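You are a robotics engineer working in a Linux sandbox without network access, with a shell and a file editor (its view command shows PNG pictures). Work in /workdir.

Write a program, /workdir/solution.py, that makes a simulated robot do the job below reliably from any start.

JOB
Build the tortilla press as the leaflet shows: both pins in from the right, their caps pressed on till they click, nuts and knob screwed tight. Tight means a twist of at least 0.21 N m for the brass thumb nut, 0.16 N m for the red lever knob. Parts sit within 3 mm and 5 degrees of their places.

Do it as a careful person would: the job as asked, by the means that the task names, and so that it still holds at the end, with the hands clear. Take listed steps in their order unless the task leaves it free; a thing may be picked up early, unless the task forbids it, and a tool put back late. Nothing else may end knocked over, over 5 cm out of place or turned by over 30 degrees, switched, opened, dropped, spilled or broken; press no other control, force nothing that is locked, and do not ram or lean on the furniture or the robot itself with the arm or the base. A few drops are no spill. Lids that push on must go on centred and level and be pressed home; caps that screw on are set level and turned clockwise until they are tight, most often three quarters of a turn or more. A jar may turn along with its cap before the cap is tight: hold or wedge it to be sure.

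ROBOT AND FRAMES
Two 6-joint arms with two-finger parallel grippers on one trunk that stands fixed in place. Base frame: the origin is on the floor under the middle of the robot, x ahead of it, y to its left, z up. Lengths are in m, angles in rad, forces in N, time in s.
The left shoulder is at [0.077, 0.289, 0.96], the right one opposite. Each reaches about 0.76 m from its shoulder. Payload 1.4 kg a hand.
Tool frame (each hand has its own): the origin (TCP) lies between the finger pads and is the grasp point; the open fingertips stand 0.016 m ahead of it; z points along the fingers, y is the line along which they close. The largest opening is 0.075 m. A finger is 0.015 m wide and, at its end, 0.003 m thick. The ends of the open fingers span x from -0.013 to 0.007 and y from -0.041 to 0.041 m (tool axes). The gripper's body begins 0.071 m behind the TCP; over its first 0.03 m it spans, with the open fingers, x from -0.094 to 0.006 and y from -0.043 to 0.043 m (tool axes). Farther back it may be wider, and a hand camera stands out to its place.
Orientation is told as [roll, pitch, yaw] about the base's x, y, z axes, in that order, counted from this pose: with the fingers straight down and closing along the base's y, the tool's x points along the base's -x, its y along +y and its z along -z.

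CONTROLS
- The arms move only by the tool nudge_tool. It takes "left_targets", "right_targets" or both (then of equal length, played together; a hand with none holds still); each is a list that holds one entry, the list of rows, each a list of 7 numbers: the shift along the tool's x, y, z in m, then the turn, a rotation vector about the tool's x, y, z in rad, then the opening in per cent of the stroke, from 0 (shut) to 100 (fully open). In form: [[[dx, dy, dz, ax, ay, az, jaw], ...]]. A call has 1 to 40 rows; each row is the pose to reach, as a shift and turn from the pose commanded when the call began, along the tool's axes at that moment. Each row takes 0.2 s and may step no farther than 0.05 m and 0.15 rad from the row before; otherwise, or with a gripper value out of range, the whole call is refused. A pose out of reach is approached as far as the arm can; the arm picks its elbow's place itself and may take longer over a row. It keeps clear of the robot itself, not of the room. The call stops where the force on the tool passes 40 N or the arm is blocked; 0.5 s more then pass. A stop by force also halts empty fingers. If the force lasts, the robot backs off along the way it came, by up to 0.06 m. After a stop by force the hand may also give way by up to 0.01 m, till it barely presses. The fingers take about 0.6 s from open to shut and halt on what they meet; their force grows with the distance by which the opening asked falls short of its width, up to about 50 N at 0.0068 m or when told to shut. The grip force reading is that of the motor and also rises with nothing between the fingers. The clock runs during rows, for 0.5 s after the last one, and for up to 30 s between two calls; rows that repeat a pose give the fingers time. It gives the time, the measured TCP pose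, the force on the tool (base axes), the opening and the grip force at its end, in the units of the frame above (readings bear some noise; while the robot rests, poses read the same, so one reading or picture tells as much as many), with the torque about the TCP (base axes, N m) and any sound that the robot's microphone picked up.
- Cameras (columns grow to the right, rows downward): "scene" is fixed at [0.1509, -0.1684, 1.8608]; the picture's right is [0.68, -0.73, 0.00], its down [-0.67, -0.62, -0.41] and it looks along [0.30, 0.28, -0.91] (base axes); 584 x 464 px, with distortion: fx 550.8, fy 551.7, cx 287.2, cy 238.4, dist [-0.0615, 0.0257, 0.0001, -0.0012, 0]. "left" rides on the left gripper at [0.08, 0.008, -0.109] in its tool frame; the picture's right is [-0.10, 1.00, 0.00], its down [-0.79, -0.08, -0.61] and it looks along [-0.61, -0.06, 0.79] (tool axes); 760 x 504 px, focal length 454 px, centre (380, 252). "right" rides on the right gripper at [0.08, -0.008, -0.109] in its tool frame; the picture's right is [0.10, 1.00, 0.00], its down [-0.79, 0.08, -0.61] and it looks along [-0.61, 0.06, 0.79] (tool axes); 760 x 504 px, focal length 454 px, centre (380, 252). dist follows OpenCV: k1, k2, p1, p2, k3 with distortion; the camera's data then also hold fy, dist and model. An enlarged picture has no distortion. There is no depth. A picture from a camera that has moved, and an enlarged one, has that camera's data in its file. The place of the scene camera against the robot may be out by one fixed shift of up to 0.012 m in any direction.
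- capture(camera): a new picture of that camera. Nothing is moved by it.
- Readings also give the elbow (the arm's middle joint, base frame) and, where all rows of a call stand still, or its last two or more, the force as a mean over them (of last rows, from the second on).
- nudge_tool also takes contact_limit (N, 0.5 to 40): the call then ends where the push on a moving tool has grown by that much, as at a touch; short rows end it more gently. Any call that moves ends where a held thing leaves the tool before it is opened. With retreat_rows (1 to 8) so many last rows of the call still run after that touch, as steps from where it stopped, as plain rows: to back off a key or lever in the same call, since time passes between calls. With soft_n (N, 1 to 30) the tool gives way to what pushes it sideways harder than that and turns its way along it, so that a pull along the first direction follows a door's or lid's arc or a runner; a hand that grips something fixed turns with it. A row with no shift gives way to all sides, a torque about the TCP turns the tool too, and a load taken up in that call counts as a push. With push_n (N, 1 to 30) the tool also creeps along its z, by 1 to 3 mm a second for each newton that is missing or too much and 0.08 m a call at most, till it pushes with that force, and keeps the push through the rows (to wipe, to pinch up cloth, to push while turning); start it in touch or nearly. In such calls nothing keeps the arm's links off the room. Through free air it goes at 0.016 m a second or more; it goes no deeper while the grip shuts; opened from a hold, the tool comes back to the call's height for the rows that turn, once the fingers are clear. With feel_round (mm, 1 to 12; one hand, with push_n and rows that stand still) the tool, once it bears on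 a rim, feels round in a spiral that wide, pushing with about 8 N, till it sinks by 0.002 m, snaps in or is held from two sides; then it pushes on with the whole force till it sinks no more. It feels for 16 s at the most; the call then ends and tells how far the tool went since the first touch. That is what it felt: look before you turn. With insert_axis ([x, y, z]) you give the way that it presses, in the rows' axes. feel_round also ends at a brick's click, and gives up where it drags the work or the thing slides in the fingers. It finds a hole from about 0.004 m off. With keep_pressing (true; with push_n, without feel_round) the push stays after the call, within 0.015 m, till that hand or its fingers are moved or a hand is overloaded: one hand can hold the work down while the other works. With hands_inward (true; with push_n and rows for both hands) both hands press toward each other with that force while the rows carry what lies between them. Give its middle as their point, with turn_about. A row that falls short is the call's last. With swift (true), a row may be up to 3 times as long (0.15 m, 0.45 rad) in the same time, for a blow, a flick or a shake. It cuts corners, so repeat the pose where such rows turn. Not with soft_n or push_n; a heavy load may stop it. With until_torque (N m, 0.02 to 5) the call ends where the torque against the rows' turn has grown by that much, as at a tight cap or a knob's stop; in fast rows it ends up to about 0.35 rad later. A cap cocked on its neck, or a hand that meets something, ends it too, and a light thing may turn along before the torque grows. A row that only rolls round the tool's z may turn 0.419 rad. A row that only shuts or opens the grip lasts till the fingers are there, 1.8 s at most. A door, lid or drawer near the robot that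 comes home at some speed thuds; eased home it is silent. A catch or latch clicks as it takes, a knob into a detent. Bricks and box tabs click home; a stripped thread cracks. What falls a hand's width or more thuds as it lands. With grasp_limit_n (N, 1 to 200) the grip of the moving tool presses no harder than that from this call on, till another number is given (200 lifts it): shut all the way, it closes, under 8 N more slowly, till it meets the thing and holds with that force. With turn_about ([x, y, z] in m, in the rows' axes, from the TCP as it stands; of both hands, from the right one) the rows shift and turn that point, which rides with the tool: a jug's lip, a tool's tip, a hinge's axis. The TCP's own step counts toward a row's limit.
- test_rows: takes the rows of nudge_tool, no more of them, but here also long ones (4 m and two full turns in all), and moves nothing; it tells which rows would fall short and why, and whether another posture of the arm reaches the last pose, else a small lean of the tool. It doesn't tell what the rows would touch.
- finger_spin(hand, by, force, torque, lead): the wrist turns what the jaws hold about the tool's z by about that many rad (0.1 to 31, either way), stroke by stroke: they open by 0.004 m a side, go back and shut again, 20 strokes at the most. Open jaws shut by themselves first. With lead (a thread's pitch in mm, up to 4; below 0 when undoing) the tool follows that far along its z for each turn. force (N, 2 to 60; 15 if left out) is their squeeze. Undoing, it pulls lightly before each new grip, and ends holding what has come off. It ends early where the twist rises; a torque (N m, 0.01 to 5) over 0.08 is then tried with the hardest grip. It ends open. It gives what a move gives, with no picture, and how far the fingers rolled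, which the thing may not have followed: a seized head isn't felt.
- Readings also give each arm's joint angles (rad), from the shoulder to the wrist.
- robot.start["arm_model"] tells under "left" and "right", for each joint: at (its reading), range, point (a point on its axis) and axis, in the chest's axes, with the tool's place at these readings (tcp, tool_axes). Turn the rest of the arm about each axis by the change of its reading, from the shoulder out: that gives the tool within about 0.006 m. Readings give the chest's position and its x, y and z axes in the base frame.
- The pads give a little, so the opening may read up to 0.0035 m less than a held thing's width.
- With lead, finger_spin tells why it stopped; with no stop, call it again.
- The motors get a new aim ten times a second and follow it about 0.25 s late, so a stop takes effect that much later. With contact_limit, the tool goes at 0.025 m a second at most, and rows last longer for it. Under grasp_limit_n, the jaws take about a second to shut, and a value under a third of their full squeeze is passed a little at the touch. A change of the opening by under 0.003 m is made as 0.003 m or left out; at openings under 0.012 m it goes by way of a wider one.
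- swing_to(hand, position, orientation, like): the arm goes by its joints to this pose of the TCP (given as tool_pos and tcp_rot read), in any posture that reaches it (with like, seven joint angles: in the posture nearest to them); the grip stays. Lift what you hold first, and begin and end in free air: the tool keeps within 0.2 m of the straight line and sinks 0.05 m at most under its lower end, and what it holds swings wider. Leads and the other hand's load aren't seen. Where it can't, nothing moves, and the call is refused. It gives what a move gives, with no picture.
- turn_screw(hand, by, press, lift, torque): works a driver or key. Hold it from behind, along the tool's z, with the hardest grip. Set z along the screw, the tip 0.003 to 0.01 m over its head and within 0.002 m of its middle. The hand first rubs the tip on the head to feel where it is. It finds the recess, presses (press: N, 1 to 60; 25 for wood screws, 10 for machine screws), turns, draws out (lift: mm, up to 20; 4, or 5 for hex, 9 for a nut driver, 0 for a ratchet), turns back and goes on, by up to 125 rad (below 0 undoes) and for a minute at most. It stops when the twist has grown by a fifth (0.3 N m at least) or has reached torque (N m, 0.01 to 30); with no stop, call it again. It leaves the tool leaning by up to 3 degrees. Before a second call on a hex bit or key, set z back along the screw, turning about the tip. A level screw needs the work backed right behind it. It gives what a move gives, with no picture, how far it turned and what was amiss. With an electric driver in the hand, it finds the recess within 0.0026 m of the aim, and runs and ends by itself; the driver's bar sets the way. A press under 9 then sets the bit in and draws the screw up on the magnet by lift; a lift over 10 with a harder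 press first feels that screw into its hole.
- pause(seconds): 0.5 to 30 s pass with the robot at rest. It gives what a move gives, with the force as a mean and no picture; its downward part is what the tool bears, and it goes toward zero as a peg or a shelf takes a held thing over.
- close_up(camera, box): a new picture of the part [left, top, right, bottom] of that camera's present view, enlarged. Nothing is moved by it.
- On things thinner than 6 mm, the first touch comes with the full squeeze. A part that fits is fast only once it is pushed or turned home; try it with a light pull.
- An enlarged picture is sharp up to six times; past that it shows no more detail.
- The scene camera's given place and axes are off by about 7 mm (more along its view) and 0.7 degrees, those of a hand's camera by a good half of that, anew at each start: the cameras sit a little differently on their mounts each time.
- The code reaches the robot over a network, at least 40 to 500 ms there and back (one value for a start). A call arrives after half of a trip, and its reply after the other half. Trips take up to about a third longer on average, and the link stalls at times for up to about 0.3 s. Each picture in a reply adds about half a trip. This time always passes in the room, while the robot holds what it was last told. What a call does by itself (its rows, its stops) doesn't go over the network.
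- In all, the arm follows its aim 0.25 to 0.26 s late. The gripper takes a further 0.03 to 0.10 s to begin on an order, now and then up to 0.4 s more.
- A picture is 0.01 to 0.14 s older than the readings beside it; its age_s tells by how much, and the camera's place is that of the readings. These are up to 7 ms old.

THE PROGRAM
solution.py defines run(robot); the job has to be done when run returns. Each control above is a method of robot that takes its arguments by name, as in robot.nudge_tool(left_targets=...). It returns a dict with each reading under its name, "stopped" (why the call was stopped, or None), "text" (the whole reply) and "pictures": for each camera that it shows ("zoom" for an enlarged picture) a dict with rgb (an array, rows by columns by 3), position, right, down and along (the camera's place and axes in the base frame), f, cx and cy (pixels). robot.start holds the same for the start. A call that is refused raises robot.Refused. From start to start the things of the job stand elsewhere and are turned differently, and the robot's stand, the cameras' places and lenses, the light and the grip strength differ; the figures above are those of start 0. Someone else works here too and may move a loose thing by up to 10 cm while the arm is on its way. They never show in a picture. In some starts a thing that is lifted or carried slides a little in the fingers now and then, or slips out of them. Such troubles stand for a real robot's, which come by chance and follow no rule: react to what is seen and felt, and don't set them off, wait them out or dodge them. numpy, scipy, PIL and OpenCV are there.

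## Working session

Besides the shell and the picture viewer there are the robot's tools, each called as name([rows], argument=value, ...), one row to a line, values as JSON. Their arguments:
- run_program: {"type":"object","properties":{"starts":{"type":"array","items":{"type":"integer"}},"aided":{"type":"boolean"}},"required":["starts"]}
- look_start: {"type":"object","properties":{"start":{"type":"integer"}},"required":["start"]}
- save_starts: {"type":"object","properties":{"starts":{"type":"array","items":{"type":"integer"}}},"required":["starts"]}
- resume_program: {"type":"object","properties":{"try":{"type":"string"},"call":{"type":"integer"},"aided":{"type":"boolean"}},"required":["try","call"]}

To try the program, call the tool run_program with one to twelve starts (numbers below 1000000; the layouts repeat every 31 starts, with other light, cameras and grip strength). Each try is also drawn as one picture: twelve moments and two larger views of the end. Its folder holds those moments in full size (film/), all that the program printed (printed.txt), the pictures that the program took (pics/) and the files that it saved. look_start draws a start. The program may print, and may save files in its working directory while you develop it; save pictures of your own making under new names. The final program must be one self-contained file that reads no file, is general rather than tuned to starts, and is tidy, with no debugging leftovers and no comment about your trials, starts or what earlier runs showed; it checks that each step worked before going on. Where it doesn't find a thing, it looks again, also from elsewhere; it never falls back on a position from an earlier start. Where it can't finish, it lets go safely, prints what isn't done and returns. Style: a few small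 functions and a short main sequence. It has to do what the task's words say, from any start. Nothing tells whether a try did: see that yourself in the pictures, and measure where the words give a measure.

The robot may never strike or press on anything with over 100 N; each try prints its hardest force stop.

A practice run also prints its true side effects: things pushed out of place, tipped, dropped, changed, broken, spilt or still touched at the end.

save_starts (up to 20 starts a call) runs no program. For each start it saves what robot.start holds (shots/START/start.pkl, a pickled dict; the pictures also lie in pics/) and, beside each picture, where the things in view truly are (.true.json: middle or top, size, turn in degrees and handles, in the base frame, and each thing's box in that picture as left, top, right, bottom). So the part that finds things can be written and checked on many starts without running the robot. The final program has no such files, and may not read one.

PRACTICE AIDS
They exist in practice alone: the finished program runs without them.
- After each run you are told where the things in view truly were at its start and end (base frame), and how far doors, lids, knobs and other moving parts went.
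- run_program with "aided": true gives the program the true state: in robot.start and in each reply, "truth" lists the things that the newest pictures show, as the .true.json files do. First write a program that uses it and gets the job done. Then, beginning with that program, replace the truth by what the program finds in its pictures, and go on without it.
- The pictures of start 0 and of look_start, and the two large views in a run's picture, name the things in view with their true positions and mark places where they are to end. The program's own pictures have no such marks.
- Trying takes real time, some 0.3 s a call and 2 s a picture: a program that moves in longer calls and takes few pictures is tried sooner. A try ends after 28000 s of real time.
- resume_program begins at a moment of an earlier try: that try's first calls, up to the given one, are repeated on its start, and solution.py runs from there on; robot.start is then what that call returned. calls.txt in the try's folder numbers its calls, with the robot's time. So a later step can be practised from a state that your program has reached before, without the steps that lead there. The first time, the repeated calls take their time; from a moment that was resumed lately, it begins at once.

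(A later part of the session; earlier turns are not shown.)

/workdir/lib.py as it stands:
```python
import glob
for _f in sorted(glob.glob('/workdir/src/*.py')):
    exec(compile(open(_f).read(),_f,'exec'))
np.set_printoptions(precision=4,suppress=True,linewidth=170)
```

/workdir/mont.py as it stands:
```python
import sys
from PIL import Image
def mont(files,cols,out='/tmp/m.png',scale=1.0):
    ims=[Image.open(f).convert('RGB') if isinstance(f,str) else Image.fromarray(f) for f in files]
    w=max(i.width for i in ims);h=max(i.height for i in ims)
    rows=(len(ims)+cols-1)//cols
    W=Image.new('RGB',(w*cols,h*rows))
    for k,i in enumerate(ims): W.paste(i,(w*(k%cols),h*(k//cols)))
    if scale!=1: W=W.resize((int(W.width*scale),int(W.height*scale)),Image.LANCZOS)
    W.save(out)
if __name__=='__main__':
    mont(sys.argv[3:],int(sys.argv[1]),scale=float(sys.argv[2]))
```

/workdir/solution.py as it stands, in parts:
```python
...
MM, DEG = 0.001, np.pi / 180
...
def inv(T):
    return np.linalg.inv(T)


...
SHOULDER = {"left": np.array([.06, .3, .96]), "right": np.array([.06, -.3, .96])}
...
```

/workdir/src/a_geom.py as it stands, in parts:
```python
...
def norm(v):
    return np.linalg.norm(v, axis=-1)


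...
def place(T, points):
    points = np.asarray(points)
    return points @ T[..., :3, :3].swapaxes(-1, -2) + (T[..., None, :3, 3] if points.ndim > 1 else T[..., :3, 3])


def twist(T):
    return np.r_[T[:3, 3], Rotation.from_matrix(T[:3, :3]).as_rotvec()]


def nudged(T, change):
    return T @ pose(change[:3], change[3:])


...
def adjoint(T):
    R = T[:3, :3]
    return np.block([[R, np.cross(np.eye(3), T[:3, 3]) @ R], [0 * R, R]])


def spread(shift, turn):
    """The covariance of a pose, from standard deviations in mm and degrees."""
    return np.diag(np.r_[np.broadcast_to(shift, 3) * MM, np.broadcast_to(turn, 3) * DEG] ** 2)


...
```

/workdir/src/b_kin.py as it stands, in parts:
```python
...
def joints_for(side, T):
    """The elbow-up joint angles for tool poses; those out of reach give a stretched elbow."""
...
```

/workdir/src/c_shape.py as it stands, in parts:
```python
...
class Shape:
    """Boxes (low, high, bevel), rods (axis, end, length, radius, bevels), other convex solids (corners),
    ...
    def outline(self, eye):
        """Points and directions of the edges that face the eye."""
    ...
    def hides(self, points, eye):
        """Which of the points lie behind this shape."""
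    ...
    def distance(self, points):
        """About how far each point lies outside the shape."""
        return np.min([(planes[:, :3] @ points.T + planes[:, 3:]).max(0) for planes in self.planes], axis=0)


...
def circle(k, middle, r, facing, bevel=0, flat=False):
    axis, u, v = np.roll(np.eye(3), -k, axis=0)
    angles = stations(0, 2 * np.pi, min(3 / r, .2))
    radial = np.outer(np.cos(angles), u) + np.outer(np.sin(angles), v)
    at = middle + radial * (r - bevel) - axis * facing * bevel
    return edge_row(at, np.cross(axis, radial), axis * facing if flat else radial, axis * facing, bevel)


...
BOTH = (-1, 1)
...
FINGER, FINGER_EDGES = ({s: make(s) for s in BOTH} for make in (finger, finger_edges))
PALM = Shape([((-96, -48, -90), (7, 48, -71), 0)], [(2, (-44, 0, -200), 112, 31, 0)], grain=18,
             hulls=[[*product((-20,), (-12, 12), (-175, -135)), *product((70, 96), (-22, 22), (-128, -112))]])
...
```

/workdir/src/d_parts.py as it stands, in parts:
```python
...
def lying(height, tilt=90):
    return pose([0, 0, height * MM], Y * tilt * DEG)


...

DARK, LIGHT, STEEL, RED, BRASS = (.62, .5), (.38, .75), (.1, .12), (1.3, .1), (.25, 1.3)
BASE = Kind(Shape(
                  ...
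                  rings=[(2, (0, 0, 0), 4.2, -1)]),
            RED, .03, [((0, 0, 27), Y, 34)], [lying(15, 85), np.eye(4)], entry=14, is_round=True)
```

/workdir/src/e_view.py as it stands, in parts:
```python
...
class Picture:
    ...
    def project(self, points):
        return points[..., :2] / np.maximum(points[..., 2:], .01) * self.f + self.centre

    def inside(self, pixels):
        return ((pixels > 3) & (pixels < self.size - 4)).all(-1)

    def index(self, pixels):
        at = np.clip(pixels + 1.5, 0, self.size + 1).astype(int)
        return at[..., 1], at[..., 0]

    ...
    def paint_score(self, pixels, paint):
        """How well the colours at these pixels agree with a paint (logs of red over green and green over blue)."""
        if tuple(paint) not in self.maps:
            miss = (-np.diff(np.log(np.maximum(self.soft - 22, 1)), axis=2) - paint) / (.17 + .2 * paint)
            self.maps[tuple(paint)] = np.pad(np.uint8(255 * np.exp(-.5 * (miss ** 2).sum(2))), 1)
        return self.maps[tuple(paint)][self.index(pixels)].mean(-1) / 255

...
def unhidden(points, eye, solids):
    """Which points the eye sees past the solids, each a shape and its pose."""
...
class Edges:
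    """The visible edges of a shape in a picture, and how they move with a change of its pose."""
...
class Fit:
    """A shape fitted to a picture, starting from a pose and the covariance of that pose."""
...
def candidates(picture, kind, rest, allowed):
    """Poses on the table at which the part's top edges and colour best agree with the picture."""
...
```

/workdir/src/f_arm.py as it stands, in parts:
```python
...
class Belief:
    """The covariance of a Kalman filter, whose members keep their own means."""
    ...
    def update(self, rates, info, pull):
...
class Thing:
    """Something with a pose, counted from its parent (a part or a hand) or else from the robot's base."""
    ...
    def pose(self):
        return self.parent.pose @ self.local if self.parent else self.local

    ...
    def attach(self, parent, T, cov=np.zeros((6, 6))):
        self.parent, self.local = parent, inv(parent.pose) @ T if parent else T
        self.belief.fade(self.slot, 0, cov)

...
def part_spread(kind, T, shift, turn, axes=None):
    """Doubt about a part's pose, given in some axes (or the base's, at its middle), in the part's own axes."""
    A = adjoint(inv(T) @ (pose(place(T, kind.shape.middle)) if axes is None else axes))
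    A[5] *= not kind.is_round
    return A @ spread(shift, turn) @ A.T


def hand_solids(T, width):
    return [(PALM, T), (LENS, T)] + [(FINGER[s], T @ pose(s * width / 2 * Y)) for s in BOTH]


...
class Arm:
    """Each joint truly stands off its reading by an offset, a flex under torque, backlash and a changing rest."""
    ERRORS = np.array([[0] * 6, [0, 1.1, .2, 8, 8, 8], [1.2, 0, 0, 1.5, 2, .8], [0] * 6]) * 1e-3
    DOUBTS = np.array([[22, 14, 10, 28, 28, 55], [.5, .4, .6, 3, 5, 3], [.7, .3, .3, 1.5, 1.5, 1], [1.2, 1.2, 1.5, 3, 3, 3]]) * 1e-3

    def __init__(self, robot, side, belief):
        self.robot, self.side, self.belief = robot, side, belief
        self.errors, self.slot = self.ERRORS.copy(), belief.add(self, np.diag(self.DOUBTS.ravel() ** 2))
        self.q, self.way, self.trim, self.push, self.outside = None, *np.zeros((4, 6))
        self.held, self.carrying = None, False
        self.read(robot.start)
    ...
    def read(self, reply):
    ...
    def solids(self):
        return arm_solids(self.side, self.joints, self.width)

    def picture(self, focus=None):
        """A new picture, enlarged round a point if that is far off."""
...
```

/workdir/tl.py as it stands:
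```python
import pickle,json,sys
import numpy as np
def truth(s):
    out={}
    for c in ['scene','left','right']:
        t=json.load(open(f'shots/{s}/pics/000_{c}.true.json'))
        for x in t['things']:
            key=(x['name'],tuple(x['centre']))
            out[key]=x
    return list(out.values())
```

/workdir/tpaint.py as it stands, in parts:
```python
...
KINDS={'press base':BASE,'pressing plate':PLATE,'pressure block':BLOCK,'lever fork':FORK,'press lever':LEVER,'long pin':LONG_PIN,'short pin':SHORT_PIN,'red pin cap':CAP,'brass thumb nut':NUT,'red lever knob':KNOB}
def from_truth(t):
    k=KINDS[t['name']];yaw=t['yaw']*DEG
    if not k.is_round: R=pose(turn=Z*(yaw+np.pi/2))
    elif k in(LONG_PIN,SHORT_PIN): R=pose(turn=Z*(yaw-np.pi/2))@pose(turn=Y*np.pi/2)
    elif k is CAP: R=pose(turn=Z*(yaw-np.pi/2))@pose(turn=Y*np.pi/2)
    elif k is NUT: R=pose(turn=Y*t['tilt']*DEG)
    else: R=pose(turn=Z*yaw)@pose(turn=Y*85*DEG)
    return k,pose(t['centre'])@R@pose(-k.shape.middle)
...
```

View /tmp/m.png

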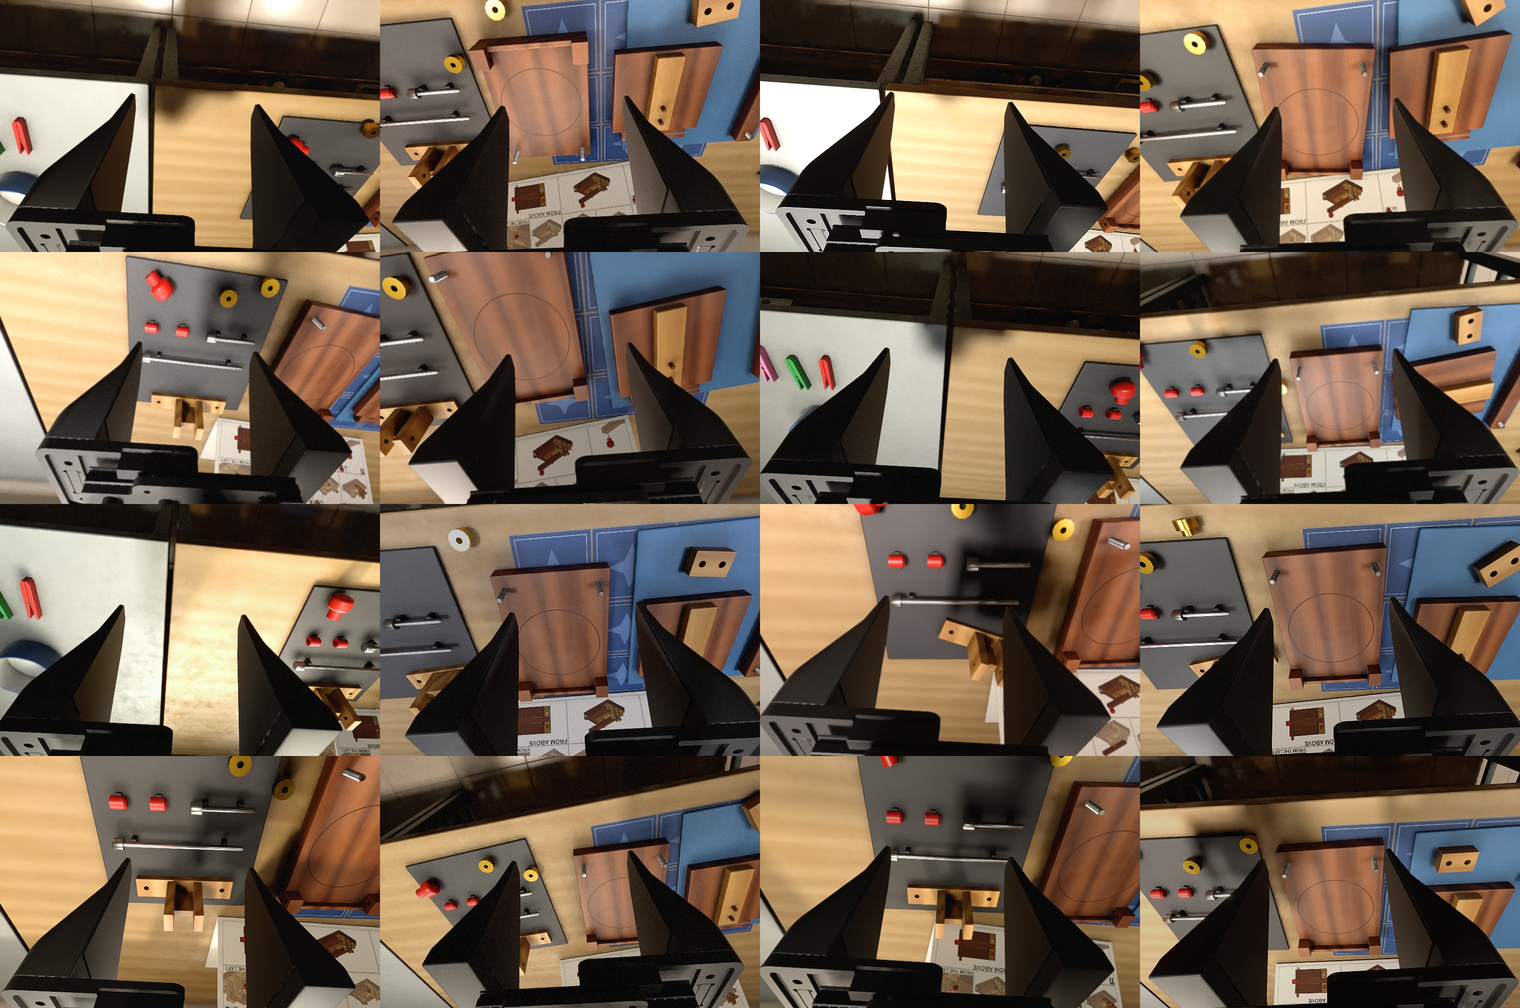

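```bash
cd /workdir; cat > ttrack.py <<'E'
from tpaint import *
import time,sys
class Fake:
    def __init__(s,reply): s.start=reply
def track(belief,picture,arm,thing,shape,solids,good=.45):
    picture.camera=arm.camera.pose
    rates=adjoint(inv(thing.pose))@(thing.rates()-arm.camera.rates())
    if thing.kind and thing.kind.is_round: rates[5]=0
    fit=Fit(picture,shape,thing.pose,rates@belief.cov@rates.T,solids)
    if fit.share>good: belief.update(rates,fit.info,fit.pull)
    return fit
def run(f):
    T,log=pickle.load(open(f'runs/{f}/log.pkl','rb'))
    B=Belief();things=[]
    for t in T:
        if t['name'] in KINDS:
            k,P=from_truth(t);th=Thing(B,t['name'],k);th.truth=P
            th.attach(None,P,part_spread(k,P,[3,3,2] if k is not BASE else [1,1,.5],[.2,.2,1] if k is BASE else 3));things.append(th)
    things.sort(key=lambda t:-t.kind.shape.radius)
    arms={sd:Arm(Fake([e for e in log if e['side']==sd][0]['reply']),sd,B) for sd in SHOULDER}
    fg=Thing(B,'finger');out=[];stats={};cols={}
    for e in log:
        a=arms[e['side']];a.way=np.sign(joints_for(a.side,e['cmd'])-e['q0']);a.read(e['reply'])
        pic=Picture(e['pic'],a.camera.pose);before=a.camera.pose;t0=time.time();s=''
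        if a.width>.07:
            for sg in BOTH:
                fg.attach(a,a.pose@pose(sg*a.width/2*Y),spread(.3,.1))
                s+=f" F{track(B,pic,a,fg,FINGER_EDGES[sg],[]).share:.2f}"
        for th in things:
            fit=track(B,pic,a,th,th.kind.shape,a.solids()[2:4]+a.solids()[:1]+[(o.kind.shape,o.pose) for o in things if o is not th])
            if fit.count:
                stats.setdefault(th.name,[]).append((fit.share,fit.count))
                if fit.count>.3*len(th.kind.shape.at):
                    u=pic.project(place(fit.edges.seen,th.kind.core));u=u[pic.inside(u)&unhidden(place(th.pose,th.kind.core),pic.camera[:3,3],a.solids()[2:4])]
                    if len(u)>10: cols.setdefault(th.name,[]).append(np.median(-np.diff(np.log(np.maximum(pic.soft-22,1)),axis=2)[u[:,1].astype(int),u[:,0].astype(int)],0))
        d=twist(inv(before@pose([0,0,.2]))@a.camera.pose@pose([0,0,.2]))*1000
        out.append((e,a.camera.pose,a.solids(),d,time.time()-t0))
    print(f,'time/pic',np.mean([o[4] for o in out]).round(2))
    for sd in arms:
        d=np.array([o[3] for o in out if o[0]['side']==sd]);print(' ',sd,'first',d[0].round(0),'later rms',np.sqrt((d[4:]**2).mean(0)).round(1),'mount',(twist(inv(MOUNT[sd])@arms[sd].camera.local)*1000).round(1))
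        print('    ',(arms[sd].errors[:3]*1000).round(1).tolist())
    for n,v in stats.items():
        v=np.array(v);print('  ',n,len(v),np.percentile(v[:,0],[0,10,50,90]).round(2),[(twist(inv(t.truth@pose(t.kind.shape.middle))@t.pose@pose(t.kind.shape.middle))*1000).round(1).tolist() for t in things if t.name==n][0],'col',np.percentile(cols.get(n,[[0,0]]),[10,50,90],axis=0).T.round(2).tolist())
    pickle.dump(([(t.name,t.pose) for t in things],[o[1] for o in out]),open(f'/tmp/trk_{f}.pkl','wb'))
for f in sys.argv[1:]: run(f)
E
export OMP_NUM_THREADS=1 OPENBLAS_NUM_THREADS=1; (python ttrack.py 005_start4 006_start8 > /tmp/a.txt 2>&1 &  python ttrack.py 006_start12 005_start13 005_start1 > /tmp/b.txt 2>&1; wait); cat /tmp/a.txt /tmp/b.txt | sed 's/  */ /g' | sed -E 's/([0-9]\.[0-9]{2})[0-9]+/\1/g'
```

```text
005_start4 time/pic 0.05
 left first [-1. 2. -3. -0. -0. -1.] later rms [0. 0. 0. 0.2 0.2 0.1] mount [-0.9 1.8 -3.5 -1.9 1.2 -2. ]
 [[0.0, 0.0, 0.0, 0.0, 0.0, 0.0], [0.0, 1.1, 0.2, 8.0, 8.0, 8.0], [1.2, 0.0, 0.0, 1.5, 2.0, 0.8]]
 right first [-5. 5. -7. -3. -1. -1.] later rms [0. 0. 0. 0.2 0.2 0.1] mount [-4.5 4. -7. -4. -1.7 -1.1]
 [[0.0, 0.0, 0.0, 0.0, 0.0, 0.0], [0.0, 1.1, 0.2, 8.0, 8.0, 8.0], [1.2, 0.0, 0.0, 1.5, 2.0, 0.8]]
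006_start8 time/pic 0.18
 left first [ -8. 8. -1. -13. 36. -62.] later rms [0.8 0.9 0.8 3.6 3.3 2. ] mount [-7.1 -0.3 2. -5.5 1. -0.7]
 [[7.6, -3.6, -6.4, 15.0, -0.8, 75.1], [0.0, 0.7, -0.2, 6.9, 4.6, 8.0], [0.1, -0.0, -0.0, 1.2, 1.5, 0.6]]
 right first [ 10. -4. -10. 40. 25. -8.] later rms [0.8 0.9 0.6 2.9 2.9 2.5] mount [ 4.6 -1.9 -1.3 8. 1.6 2.3]
 [[-10.6, -13.5, 8.4, -3.3, 31.7, 29.4], [0.0, 1.1, 0.5, 7.7, 2.9, 8.0], [1.1, -0.0, 0.0, 1.0, 0.5, 0.8]]
 press base 29 [0.66 0.69 0.74 0.76] [2.1, -0.1, -0.2, -3.1, -8.4, 4.5] col [[0.22, 0.41, 0.46], [0.19, 0.37, 0.44]]
 press lever 20 [0.7 0.74 0.77 0.79] [-2.6, 0.9, 0.0, 14.6, 7.8, -2.4] col [[0.4, 0.45, 0.59], [0.23, 0.32, 0.49]]
 pressing plate 25 [0.55 0.73 0.75 0.77] [-2.5, 0.3, 0.2, 3.8, 8.7, -0.9] col [[0.21, 0.35, 0.49], [0.31, 0.41, 0.47]]
 long pin 19 [0.66 0.72 0.74 0.79] [0.1, -1.7, 0.1, -0.2, 3.5, 0.0] col [[0.03, 0.08, 0.12], [0.06, 0.1, 0.15]]
 lever fork 18 [0.7 0.73 0.77 0.78] [-1.9, 0.7, -1.1, 1.6, 4.8, 1.8] col [[0.31, 0.41, 0.52], [0.46, 0.7, 0.83]]
 short pin 19 [0.28 0.45 0.6 0.66] [0.4, -4.0, 0.1, -68.4, -35.3, 1.9] col [[0.0, 0.03, 0.14], [0.03, 0.07, 0.11]]
 pressure block 10 [0.51 0.72 0.76 0.78] [-2.2, -0.4, 2.0, 0.1, 8.1, 2.1] col [[0.2, 0.34, 0.51], [0.34, 0.69, 0.97]]
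 red lever knob 10 [0.62 0.64 0.67 0.7 ] [-0.7, -0.6, 1.1, -7.8, 166.0, 5.7] col [[0.97, 1.02, 1.34], [0.17, 0.21, 0.28]]
 brass thumb nut 16 [0.69 0.74 0.77 0.78] [-2.2, 0.4, 1.6, 4.8, 5.5, 0.0] col [[0.22, 0.4, 0.44], [1.12, 1.42, 1.53]]
 red pin cap 24 [0.39 0.44 0.68 0.75] [0.2, 1.7, 0.9, 22.4, 19.7, -2.5] col [[0.58, 1.35, 1.55], [0.1, 0.15, 0.19]]
006_start12 time/pic 0.1
 left first [ 4. 4. -2. -3. 3. 1.] later rms [0. 0.1 0.1 0.3 0.3 0.2] mount [ 3. 3.6 -2.4 -4. 5.4 1.6]
 [[0.0, 0.0, 0.0, 0.0, 0.0, 0.0], [0.0, 1.1, 0.2, 8.0, 8.0, 8.0], [1.2, 0.0, 0.0, 1.5, 2.0, 0.8]]
 right first [ -0. -2. -3. -4. -39. 39.] later rms [0.6 0.7 0.5 2.6 2.3 2.9] mount [ 0.4 -4.7 0.3 -5.9 -1.3 2.8]
 [[-3.5, 3.3, -8.0, 15.1, -1.4, -60.0], [0.0, 0.7, -0.0, 8.1, 5.9, 8.0], [1.3, 0.0, -0.0, 1.2, 2.6, 0.9]]
 press base 11 [0.73 0.76 0.78 0.79] [0.6, 0.7, -0.2, 2.1, 9.3, -8.0] col [[0.46, 0.48, 0.51], [0.37, 0.41, 0.45]]
 press lever 3 [0.77 0.78 0.79 0.8 ] [2.4, 1.9, 0.2, 10.9, 2.0, -33.6] col [[0.37, 0.37, 0.37], [0.05, 0.05, 0.05]]
 pressing plate 5 [0.75 0.75 0.75 0.77] [2.2, 0.8, -0.4, 4.7, 13.1, 0.5] col [[0.46, 0.46, 0.54], [0.49, 0.55, 0.56]]
 pressure block 3 [0.78 0.78 0.79 0.8 ] [2.3, 2.4, 2.0, 10.9, 11.3, -4.8] col [[0.39, 0.39, 0.4], [0.71, 0.72, 0.72]]
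 long pin 12 [0.65 0.73 0.76 0.78] [0.1, -2.2, 0.2, 5.7, 1.2, -0.1] col [[0.07, 0.11, 0.14], [0.08, 0.12, 0.16]]
 lever fork 13 [0.77 0.77 0.78 0.79] [-2.0, -0.2, -1.6, -0.9, 7.1, -7.1] col [[0.45, 0.48, 0.49], [0.53, 0.7, 0.84]]
 short pin 6 [0.72 0.72 0.74 0.76] [0.0, -1.5, -0.1, 9.3, -0.0, 0.0] col [[0.07, 0.08, 0.09], [0.12, 0.13, 0.14]]
 red lever knob 3 [0.68 0.68 0.71 0.72] [-1.6, 2.0, 2.6, 32.1, 105.6, -0.1] col [[0.88, 0.96, 1.07], [0.15, 0.18, 0.18]]
 brass thumb nut 6 [0.77 0.77 0.78 0.79] [-0.8, 0.8, -0.5, 7.8, 19.9, -0.0] col [[0.3, 0.31, 0.36], [1.48, 1.48, 1.49]]
 red pin cap 14 [0.7 0.75 0.77 0.79] [-0.4, 2.5, 1.0, -7.1, -4.3, 0.1] col [[1.12, 1.36, 1.53], [0.19, 0.22, 0.28]]
005_start13 time/pic 0.11
 left first [-1. 1. -7. -1. 1. 1.] later rms [0. 0. 0. 0.1 0.2 0.1] mount [-1.8 1.2 -6.9 -1.6 2.4 1.8]
 [[0.0, 0.0, 0.0, 0.0, 0.0, 0.0], [0.0, 1.1, 0.2, 8.0, 8.0, 8.0], [1.2, 0.0, 0.0, 1.5, 2.0, 0.8]]
 right first [ 3. -3. -5. 16. -3. 28.] later rms [0.7 0.6 0.5 1.7 2.6 1.2] mount [ 0.6 -3.6 -0.5 1.9 4. 5.8]
 [[-10.6, -6.4, 4.4, 2.9, 20.1, -22.4], [0.0, 0.8, 0.0, 5.8, 8.0, 8.0], [0.8, -0.0, 0.0, 1.5, 1.9, 0.2]]
 press base 23 [0.74 0.75 0.76 0.78] [0.0, 0.5, -0.3, 4.7, 4.1, 0.4] col [[0.43, 0.49, 0.5], [0.29, 0.36, 0.4]]
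 pressing plate 22 [0.59 0.75 0.76 0.76] [1.7, 0.5, -0.1, 5.3, 5.9, -13.1] col [[0.48, 0.5, 0.51], [0.41, 0.45, 0.47]]
 long pin 16 [0.71 0.73 0.78 0.79] [0.6, -1.7, 1.1, 2.7, 9.1, -0.1] col [[0.06, 0.08, 0.15], [0.03, 0.04, 0.07]]
 lever fork 16 [0.75 0.76 0.78 0.79] [-1.5, -0.2, -1.5, 3.1, 1.8, -8.3] col [[0.44, 0.45, 0.49], [0.47, 0.72, 0.82]]
 short pin 13 [0.68 0.7 0.75 0.77] [-0.1, -1.5, 0.7, 3.3, 13.0, -0.6] col [[0.04, 0.06, 0.07], [0.02, 0.03, 0.06]]
 red lever knob 3 [0.68 0.68 0.68 0.75] [1.5, 1.2, -1.9, 9.2, 95.0, -2.3] col [[0.91, 1.11, 1.3], [0.11, 0.13, 0.15]]
 brass thumb nut 16 [0.75 0.76 0.77 0.78] [-1.4, 1.4, 0.4, -0.6, 3.0, 0.0] col [[0.25, 0.28, 0.39], [0.82, 1.1, 1.15]]
 press lever 17 [0.39 0.75 0.78 0.78] [3.1, 0.9, 0.4, 36.1, 4.4, -13.7] col [[0.64, 0.68, 0.7], [0.18, 0.24, 0.31]]
 pressure block 11 [0.61 0.75 0.78 0.79] [2.6, 0.7, 1.7, 20.3, -3.0, -1.2] col [[0.43, 0.44, 0.45], [0.66, 0.68, 0.72]]
 red pin cap 7 [0.77 0.77 0.78 0.8 ] [1.2, 1.0, -0.5, -3.9, 7.8, -0.0] col [[1.12, 1.36, 1.42], [0.14, 0.16, 0.19]]
005_start1 time/pic 0.16
 left first [ 2. 5. -1. -24. 3. -12.] later rms [0.6 0.9 0.5 2.9 2.2 1.6] mount [ 3.7 -1. 1.3 -5. -0.5 -5.1]
 [[8.4, -1.6, -4.5, -8.8, 0.7, 4.4], [0.0, 1.0, 0.2, 6.6, 2.8, 8.0], [1.0, -0.0, -0.0, 1.4, 1.5, 0.3]]
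 right first [ -4. 5. 3. -13. -34. -7.] later rms [0.8 0.7 0.6 2.7 2.6 1.9] mount [-0.8 -1.5 4.4 2.8 1.4 -3.1]
 [[7.4, -9.5, -2.3, -26.6, -2.4, -11.1], [0.0, 1.2, -0.1, 6.3, 8.4, 8.0], [0.5, -0.0, -0.0, 0.4, 2.4, 0.8]]
 press base 51 [0. 0.71 0.76 0.78] [-3.4, -2.4, -2.1, 1.9, -11.0, 9.5] col [[0.33, 0.41, 0.5], [0.22, 0.31, 0.42]]
 press lever 18 [0.76 0.77 0.78 0.79] [-0.2, 3.7, -3.1, 17.9, 11.5, 12.5] col [[0.5, 0.64, 0.68], [0.17, 0.23, 0.3]]
 pressing plate 40 [0.3 0.74 0.76 0.78] [2.3, 3.2, -2.6, -1.7, 12.1, 2.8] col [[0.31, 0.39, 0.48], [0.34, 0.42, 0.5]]
 long pin 35 [0.62 0.68 0.75 0.79] [1.4, 4.7, -2.0, -7.3, -2.0, 0.0] col [[0.05, 0.11, 0.16], [0.05, 0.1, 0.14]]
 lever fork 41 [0.51 0.77 0.78 0.79] [5.5, 3.6, -2.6, -3.1, 6.1, 7.9] col [[0.43, 0.49, 0.52], [0.63, 0.74, 0.89]]
 short pin 29 [0.64 0.66 0.73 0.76] [0.5, 5.0, -1.7, -8.9, 1.4, 0.0] col [[0.03, 0.08, 0.16], [0.03, 0.07, 0.12]]
 pressure block 9 [0.78 0.78 0.79 0.79] [-2.5, 1.3, -0.4, -9.7, 6.2, 13.4] col [[0.27, 0.31, 0.38], [0.43, 0.49, 0.67]]
 red lever knob 14 [0.58 0.65 0.68 0.76] [-0.2, -6.0, -0.7, -4.4, 133.5, 1.2] col [[0.96, 1.11, 1.49], [0.12, 0.14, 0.2]]
 brass thumb nut 30 [0.74 0.76 0.78 0.78] [3.6, 1.8, 0.2, 0.4, 15.8, 0.0] col [[0.17, 0.27, 0.5], [0.78, 1.18, 1.4]]
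 red pin cap 27 [0.29 0.36 0.55 0.73] [-0.3, -5.5, -17.2, 64.8, -39.4, 0.1] col [[0.09, 1.01, 1.46], [0.07, 0.15, 0.21]]
```

```bash
cd /workdir; python - <<'E'
s=open('src/c_shape.py').read()
a=s.index("PALM =");b=s.index("LIMBS =")
s=s[:a]+'''PALM = Shape([((-96, -48, -90), (7, 48, -71), 0)], [(2, (-44, 0, -200), 112, 31, 0)], grain=18)
LENS = Shape([((64, -24, -126), (96, 24, -93), 0)], grain=14,
             hulls=[[*product((-20,), (-12, 12), (-175, -135)), *product((80,), (-18, 18), (-130, -108))]])
'''+s[b:]
open('src/c_shape.py','w').write(s)
s=open('src/d_parts.py').read()
s=s.replace("lying(15, 85)","lying(18.8, 95)")
s=s.replace("(.62, .5), (.38, .75), (.1, .12), (1.3, .1), (.25, 1.3)","(.55, .42), (.47, .8), (.1, .12), (1.35, .18), (.35, 1.4)")
open('src/d_parts.py','w').write(s)
s=open('src/e_view.py').read()
s=s.replace("""            miss = (-np.diff(np.log(np.maximum(self.soft - 22, 1)), axis=2) - paint) / (.17 + .2 * paint)
            self.maps[tuple(paint)] = np.pad(np.uint8(255 * np.exp(-.5 * (miss ** 2).sum(2))), 1)""",
"""            tint = -np.diff(np.log(np.maximum(self.soft - 22, 1)), axis=2)
            miss = norm(tint - np.clip(tint @ paint / (paint @ paint), .55, 1.3)[..., None] * paint)
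            self.maps[tuple(paint)] = np.pad(np.uint8(255 * np.exp(-.5 * (miss / (.1 + .07 * norm(paint))) ** 2)), 1)""")
open('src/e_view.py','w').write(s)
s=open('src/f_arm.py').read()
s=s.replace("return [(PALM, T), (LENS, T)] + [(FINGER[s], T @ pose(s * width / 2 * Y)) for s in BOTH]","return [(LENS, T), (PALM, T)] + [(FINGER[s], T @ pose(s * width / 2 * Y)) for s in BOTH]")
s=s.replace("ERRORS = np.array([[0] * 6, [0, 1.1, .2, 8, 8, 8], [1.2, 0, 0, 1.5, 2, .8], [0] * 6])","ERRORS = np.array([[0, -8, 0, 0, 0, 0], [0, 1, .1, 7, 6, 6], [1, 0, 0, 1.2, 1.7, .7], [0] * 6])")
open('src/f_arm.py','w').write(s)
s=open('tpaint.py').read().replace("Y*85*DEG","Y*95*DEG");open('tpaint.py','w').write(s)
s=open('ttrack.py').read().replace("a.solids()[2:4]+a.solids()[:1]","a.solids()[1:4]").replace("good=.45","good=.6").replace("[.2,.2,1]","[.4,.4,1]").replace("[3,3,2] if","[4,4,3] if");open('ttrack.py','w').write(s)
E
cat > tfind.py <<'E'
from tpaint import *
import time,sys
def run(f):
    T,log=pickle.load(open(f'runs/{f}/log.pkl','rb'))
    things,cams=pickle.load(open(f'/tmp/trk_{f}.pkl','rb'));res={}
    bx=[P for n,P in things if n=='press base'][0][0,3]
    for e,C in list(zip(log,cams))[::2]:
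        pic=Picture(e['pic'],nudged(C,RANDOM.normal(size=6)*[.003,.003,.003,.01,.01,.01]))
        hand=hand_solids(pic.camera@inv(MOUNT[e['side']]),e['reply'][e['side']+'_grip_width'])[1:]
        for name,k in KINDS.items():
            true=[P for n,P in things if n==name]
            others=[(KINDS[n].shape,P) for n,P in things if n!=name and KINDS[n].shape.radius>k.shape.radius]
            vis=max(len(Edges(pic,k.shape,P,hand+others).at)/max(1,(~k.shape.hides(k.shape.outline(place(inv(P),C[:3,3]))[0],place(inv(P),C[:3,3]))).sum()) for P in true)
            def allowed(xy):
                ok=xy[:,0]<bx+.17
                for S,P in others: ok&=S.distance(place(inv(P),np.c_[xy,np.full(len(xy),.756)]))>.004
                return ok
            t0=time.time();fits=[]
            for P in candidates(pic,k,k.rests[0],allowed):
                fit=Fit(pic,k.shape,P,part_spread(k,P,[5,5,5],3),hand+others)
                if fit.count:
                    u=pic.project(place(fit.edges.seen,k.core));col=pic.paint_score(u,k.paint)
                    full=(~k.shape.hides(k.shape.outline(place(inv(fit.pose),C[:3,3]))[0],place(inv(fit.pose),C[:3,3]))).sum()
                    pts=np.array([k.shape.middle+[0,0,.02],k.shape.middle+[.02,0,0]*np.array(not k.is_round)])
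                    err=min(norm(place(inv(pic.camera)@fit.pose,pts)-place(inv(C)@Q@L,pts)).max() for Q in true for L in k.likes)
                    fits.append((fit.share,fit.count/full,col,err))
            res.setdefault(name,[]).append((vis,time.time()-t0,fits))
    return res
if __name__=='__main__':
    for f in sys.argv[1:]: pickle.dump(run(f),open(f'/tmp/find_{f}.pkl','wb'))
E
export OMP_NUM_THREADS=1 OPENBLAS_NUM_THREADS=1; (python ttrack.py 005_start4 006_start8 > /tmp/a.txt 2>&1 &  python ttrack.py 006_start12 005_start13 005_start1 > /tmp/b.txt 2>&1; wait); cat /tmp/a.txt /tmp/b.txt | sed 's/  */ /g; s/col.*//' | grep -E 'start|first|base|cap|short|knob'; (timeout 500 python tfind.py 005_start4 006_start8 &  timeout 500 python tfind.py 006_start12 005_start13; wait)
```

```text
005_start4 time/pic 0.16
 left first [ -3. -4. -5. 16. -38. 17.] later rms [0.7 1. 0.7 3.1 2.4 2.2] mount [-0.5 1.7 -4.4 -3.3 -1.2 -1.6]
 right first [ -7. 10. -6. -6. 31. -45.] later rms [0.7 0.7 0.6 2.5 2.1 2.3] mount [-4.7 3.8 -7.9 -5.7 -0.9 -1. ]
 press base 49 [0.69 0.71 0.74 0.77] [-5.7, 4.1, -0.5, 1.5, 5.2, 11.5] 
 short pin 24 [0.43 0.52 0.62 0.7 ] [0.9, -2.8, 0.0, -8.9, 7.3, 0.2] 
 red lever knob 9 [0.46 0.56 0.72 0.77] [-0.3, 2.4, -1.1, 1.2, 21.4, 0.1] 
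 red pin cap 25 [0.68 0.7 0.74 0.77] [-0.0, 2.1, 3.4, -16.3, 5.7, 0.4] 
006_start8 time/pic 0.18
 left first [ -6. 4. 0. -3. 40. -63.] later rms [0.8 1. 0.9 3.6 3.2 1.8] mount [-7.1 -0.3 2. -5.7 1.2 -0.8]
 right first [ 8. -5. -6. 40. 18. -11.] later rms [0.9 0.9 0.8 2.7 2.6 2.2] mount [ 4.6 -1.8 -1.1 8.6 1.6 2.4]
 press base 29 [0.66 0.69 0.74 0.76] [2.2, -0.5, 0.1, -3.4, -8.5, 5.5] 
 short pin 18 [0.31 0.4 0.49 0.65] [-0.6, -2.8, 12.2, -133.1, 68.3, -0.6] 
 red lever knob 10 [0.64 0.65 0.67 0.71] [-1.2, -0.7, 0.7, -7.6, -0.0, -0.4] 
 red pin cap 24 [0.23 0.42 0.69 0.74] [-0.0, 1.6, 1.1, 21.8, 45.5, 0.5] 
006_start12 time/pic 0.15
 left first [ 0. 10. -4. -23. 14. -39.] later rms [1. 1. 0.6 2. 2.5 1.6] mount [ 2.6 3.5 -3.9 -5.7 7.5 1.1]
 right first [ -7. -3. 1. 10. -48. 50.] later rms [2.2 1.3 1.1 4.3 6.8 8. ] mount [ 1.5 -4.4 -0.1 -4.3 -7.2 3.7]
 press base 26 [0.71 0.73 0.77 0.78] [3.6, -3.7, -1.3, -1.2, 12.8, -11.7] 
 short pin 11 [0.48 0.56 0.66 0.73] [1.9, 1.2, 8.5, 3.7, 42.8, -0.5] 
 red pin cap 19 [0.24 0.36 0.69 0.77] [0.2, 0.8, -4.1, 5.2, 5.5, 0.3] 
 red lever knob 3 [0.44 0.49 0.68 0.7 ] [6.1, 3.0, -0.7, 32.6, -52.5, 0.0] 
005_start13 time/pic 0.16
 left first [ -5. 0. -6. -1. -78. 67.] later rms [0.9 0.8 0.9 2.9 2.8 2.6] mount [-1.2 1.2 -7.7 -2.2 -1.1 2.5]
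 right first [ -0. -7. -4. 23. -15. 22.] later rms [0.7 0.7 0.6 2. 2.1 1.5] mount [ 0.7 -3.5 -0.9 2.1 3.4 5.9]
 press base 47 [0.69 0.75 0.77 0.79] [-3.5, 0.8, -1.7, -1.3, 7.2, 5.3] 
 short pin 24 [0.63 0.69 0.74 0.77] [0.1, -4.1, -0.1, 3.0, 2.6, -0.0] 
 red pin cap 24 [0.65 0.71 0.76 0.78] [0.3, 3.7, 0.4, -9.2, 16.3, -0.1] 
 red lever knob 8 [0.69 0.69 0.74 0.76] [-0.4, 3.6, -0.1, 15.3, -45.8, -0.2] 
005_start1 time/pic 0.16
 left first [ 2. 2. 0. -15. 4. -6.] later rms [0.6 1. 0.5 2.7 2.1 1.7] mount [ 3.8 -1. 1.3 -5. -0.9 -5.1]
 right first [ -3. 4. 5. -7. -25. -5.] later rms [0.8 0.8 0.7 2.6 2.6 1.8] mount [-0.9 -1.5 4.5 2.8 1.8 -3.2]
 press base 51 [0. 0.71 0.76 0.78] [-3.5, -2.5, -2.1, 2.1, -11.2, 9.6] 
 short pin 29 [0.63 0.66 0.73 0.76] [0.4, 5.1, -1.9, -9.1, 1.4, -0.1] 
 red lever knob 14 [0.57 0.63 0.68 0.76] [-0.3, -6.1, -0.8, -2.6, -29.3, -0.2] 
 red pin cap 27 [0.3 0.38 0.46 0.66] [0.4, -6.0, -21.5, 51.7, -54.0, -0.3] 
```

```bash
cd /workdir; cat > /tmp/an3.py <<'E'
import pickle,glob,numpy as np
R={}
for f in glob.glob('/tmp/find_*.pkl'):
    for n,v in pickle.load(open(f,'rb')).items(): R.setdefault(n,[]).extend(v)
for n,v in R.items():
    vis=[x for x in v if x[0]>.75]
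    hit=[any(f[3]<.02 for f in x[2]) for x in vis]
    top=[max(x[2],key=lambda f:f[0]*f[1]**.3+.2*f[2])[3]<.02 if x[2] else False for x in vis]
    good=np.array([f for x in vis for f in x[2] if f[3]<.02]);bad=np.array([f for x in v for f in x[2] if f[3]>.02 and f[1]>.6])
    far=bad[bad[:,3]>.06]
    print(f"{n:16s} n{len(vis)} hit{sum(hit)} top{sum(top)} t{np.mean([x[1] for x in v]):.2f} good share",np.percentile(good[:,0],[5,25,50]).round(2),'col',np.percentile(good[:,2],[5,50]).round(2),'| bad',np.percentile(bad[:,0],[50,95,100]).round(2),'far',np.percentile(far[:,0],[50,95,100]).round(2),'col of top bad',far[np.argsort(-far[:,0])[:4],2].round(2))
E
python /tmp/an3.py
cat > ov.py <<'E'
from lib import *
def overlay(pic,items,solids=(),scale=2,crop=None):
    im=cv2.resize(pic.rgb,None,fx=scale,fy=scale,interpolation=cv2.INTER_CUBIC);U=[]
    for S,T in items:
        e=Edges(pic,S,T,[s for s in list(solids)+list(items) if s[1] is not T]);U.append(e.pixels)
        for u in (e.pixels+.5)*scale-.5: cv2.circle(im,(int(u[0]*16),int(u[1]*16)),14,(0,255,0),-1,cv2.LINE_AA,4)
    if crop and len(U[0]):
        c=(U[0].mean(0)*scale).astype(int);c=np.clip(c,crop,np.array(im.shape[1::-1])-crop);im=im[c[1]-crop:c[1]+crop,c[0]-crop:c[0]+crop]
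    return im
E
cat > /tmp/an4.py <<'E'
from tpaint import *
from ov import *
from mont import mont
ims=[]
for f,name in(('006_start8','short pin'),('005_start1','red pin cap'),('005_start4','short pin')):
    T,log=pickle.load(open(f'runs/{f}/log.pkl','rb'));things,cams=pickle.load(open(f'/tmp/trk_{f}.pkl','rb'));k=0
    P=[from_truth(t)[1] for t in T if t['name']==name][0];S=KINDS[name].shape
    for e,C in zip(log,cams):
        pic=Picture(e['pic'],C);hand=hand_solids(C@inv(MOUNT[e['side']]),e['reply'][e['side']+'_grip_width'])[1:]
        if len(Edges(pic,S,P,hand).at)>20 and k<5: ims.append(overlay(pic,[(S,P)],hand,3,150));k+=1
mont(ims,5)
E
python /tmp/an4.py
```

```text
press base       n22 hit17 top17 t0.50 good share [0.61 0.74 0.76] col [0.64 0.9 ] | bad [0.47 0.6  0.68] far [0.45 0.6  0.68] col of top bad [0.61 0.73 0.44 0.63]
pressing plate   n27 hit20 top19 t0.41 good share [0.7  0.74 0.75] col [0.52 0.58] | bad [0.53 0.65 0.72] far [0.52 0.63 0.72] col of top bad [0.51 0.5  0.82 0.63]
pressure block   n24 hit20 top19 t0.40 good share [0.64 0.78 0.79] col [0.66 0.93] | bad [0.55 0.74 0.78] far [0.55 0.68 0.78] col of top bad [0.58 0.67 0.61 0.97]
lever fork       n20 hit15 top11 t0.41 good share [0.69 0.74 0.77] col [0.49 0.67] | bad [0.47 0.75 0.79] far [0.44 0.58 0.7 ] col of top bad [0.98 0.94 0.98 0.69]
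press lever      n13 hit2 top2 t0.36 good share [0.71 0.71 0.72] col [0.58 0.62] | bad [0.58 0.69 0.74] far [0.56 0.69 0.73] col of top bad [0.4  0.59 0.67 0.55]
long pin         n19 hit7 top7 t0.38 good share [0.57 0.68 0.75] col [0.71 0.87] | bad [0.66 0.75 0.78] far [0.66 0.74 0.76] col of top bad [0.37 0.87 0.63 0.91]
short pin        n28 hit7 top7 t0.37 good share [0.71 0.73 0.75] col [0.83 0.91] | bad [0.63 0.74 0.77] far [0.63 0.74 0.77] col of top bad [0.27 0.81 0.92 0.8 ]
red pin cap      n24 hit17 top14 t0.30 good share [0.68 0.75 0.76] col [0.62 0.84] | bad [0.63 0.72 0.77] far [0.6  0.7  0.72] col of top bad [0.4  0.41 0.46 0.52]
brass thumb nut  n29 hit28 top28 t0.29 good share [0.75 0.76 0.78] col [0.58 0.87] | bad [0.56 0.68 0.79] far [0.55 0.67 0.68] col of top bad [0.12 0.11 0.15 0.14]
red lever knob   n8 hit5 top5 t0.27 good share [0.49 0.59 0.66] col [0.51 0.71] | bad [0.56 0.69 0.75] far [0.57 0.7  0.75] col of top bad [0.11 0.23 0.46 0.34]
```

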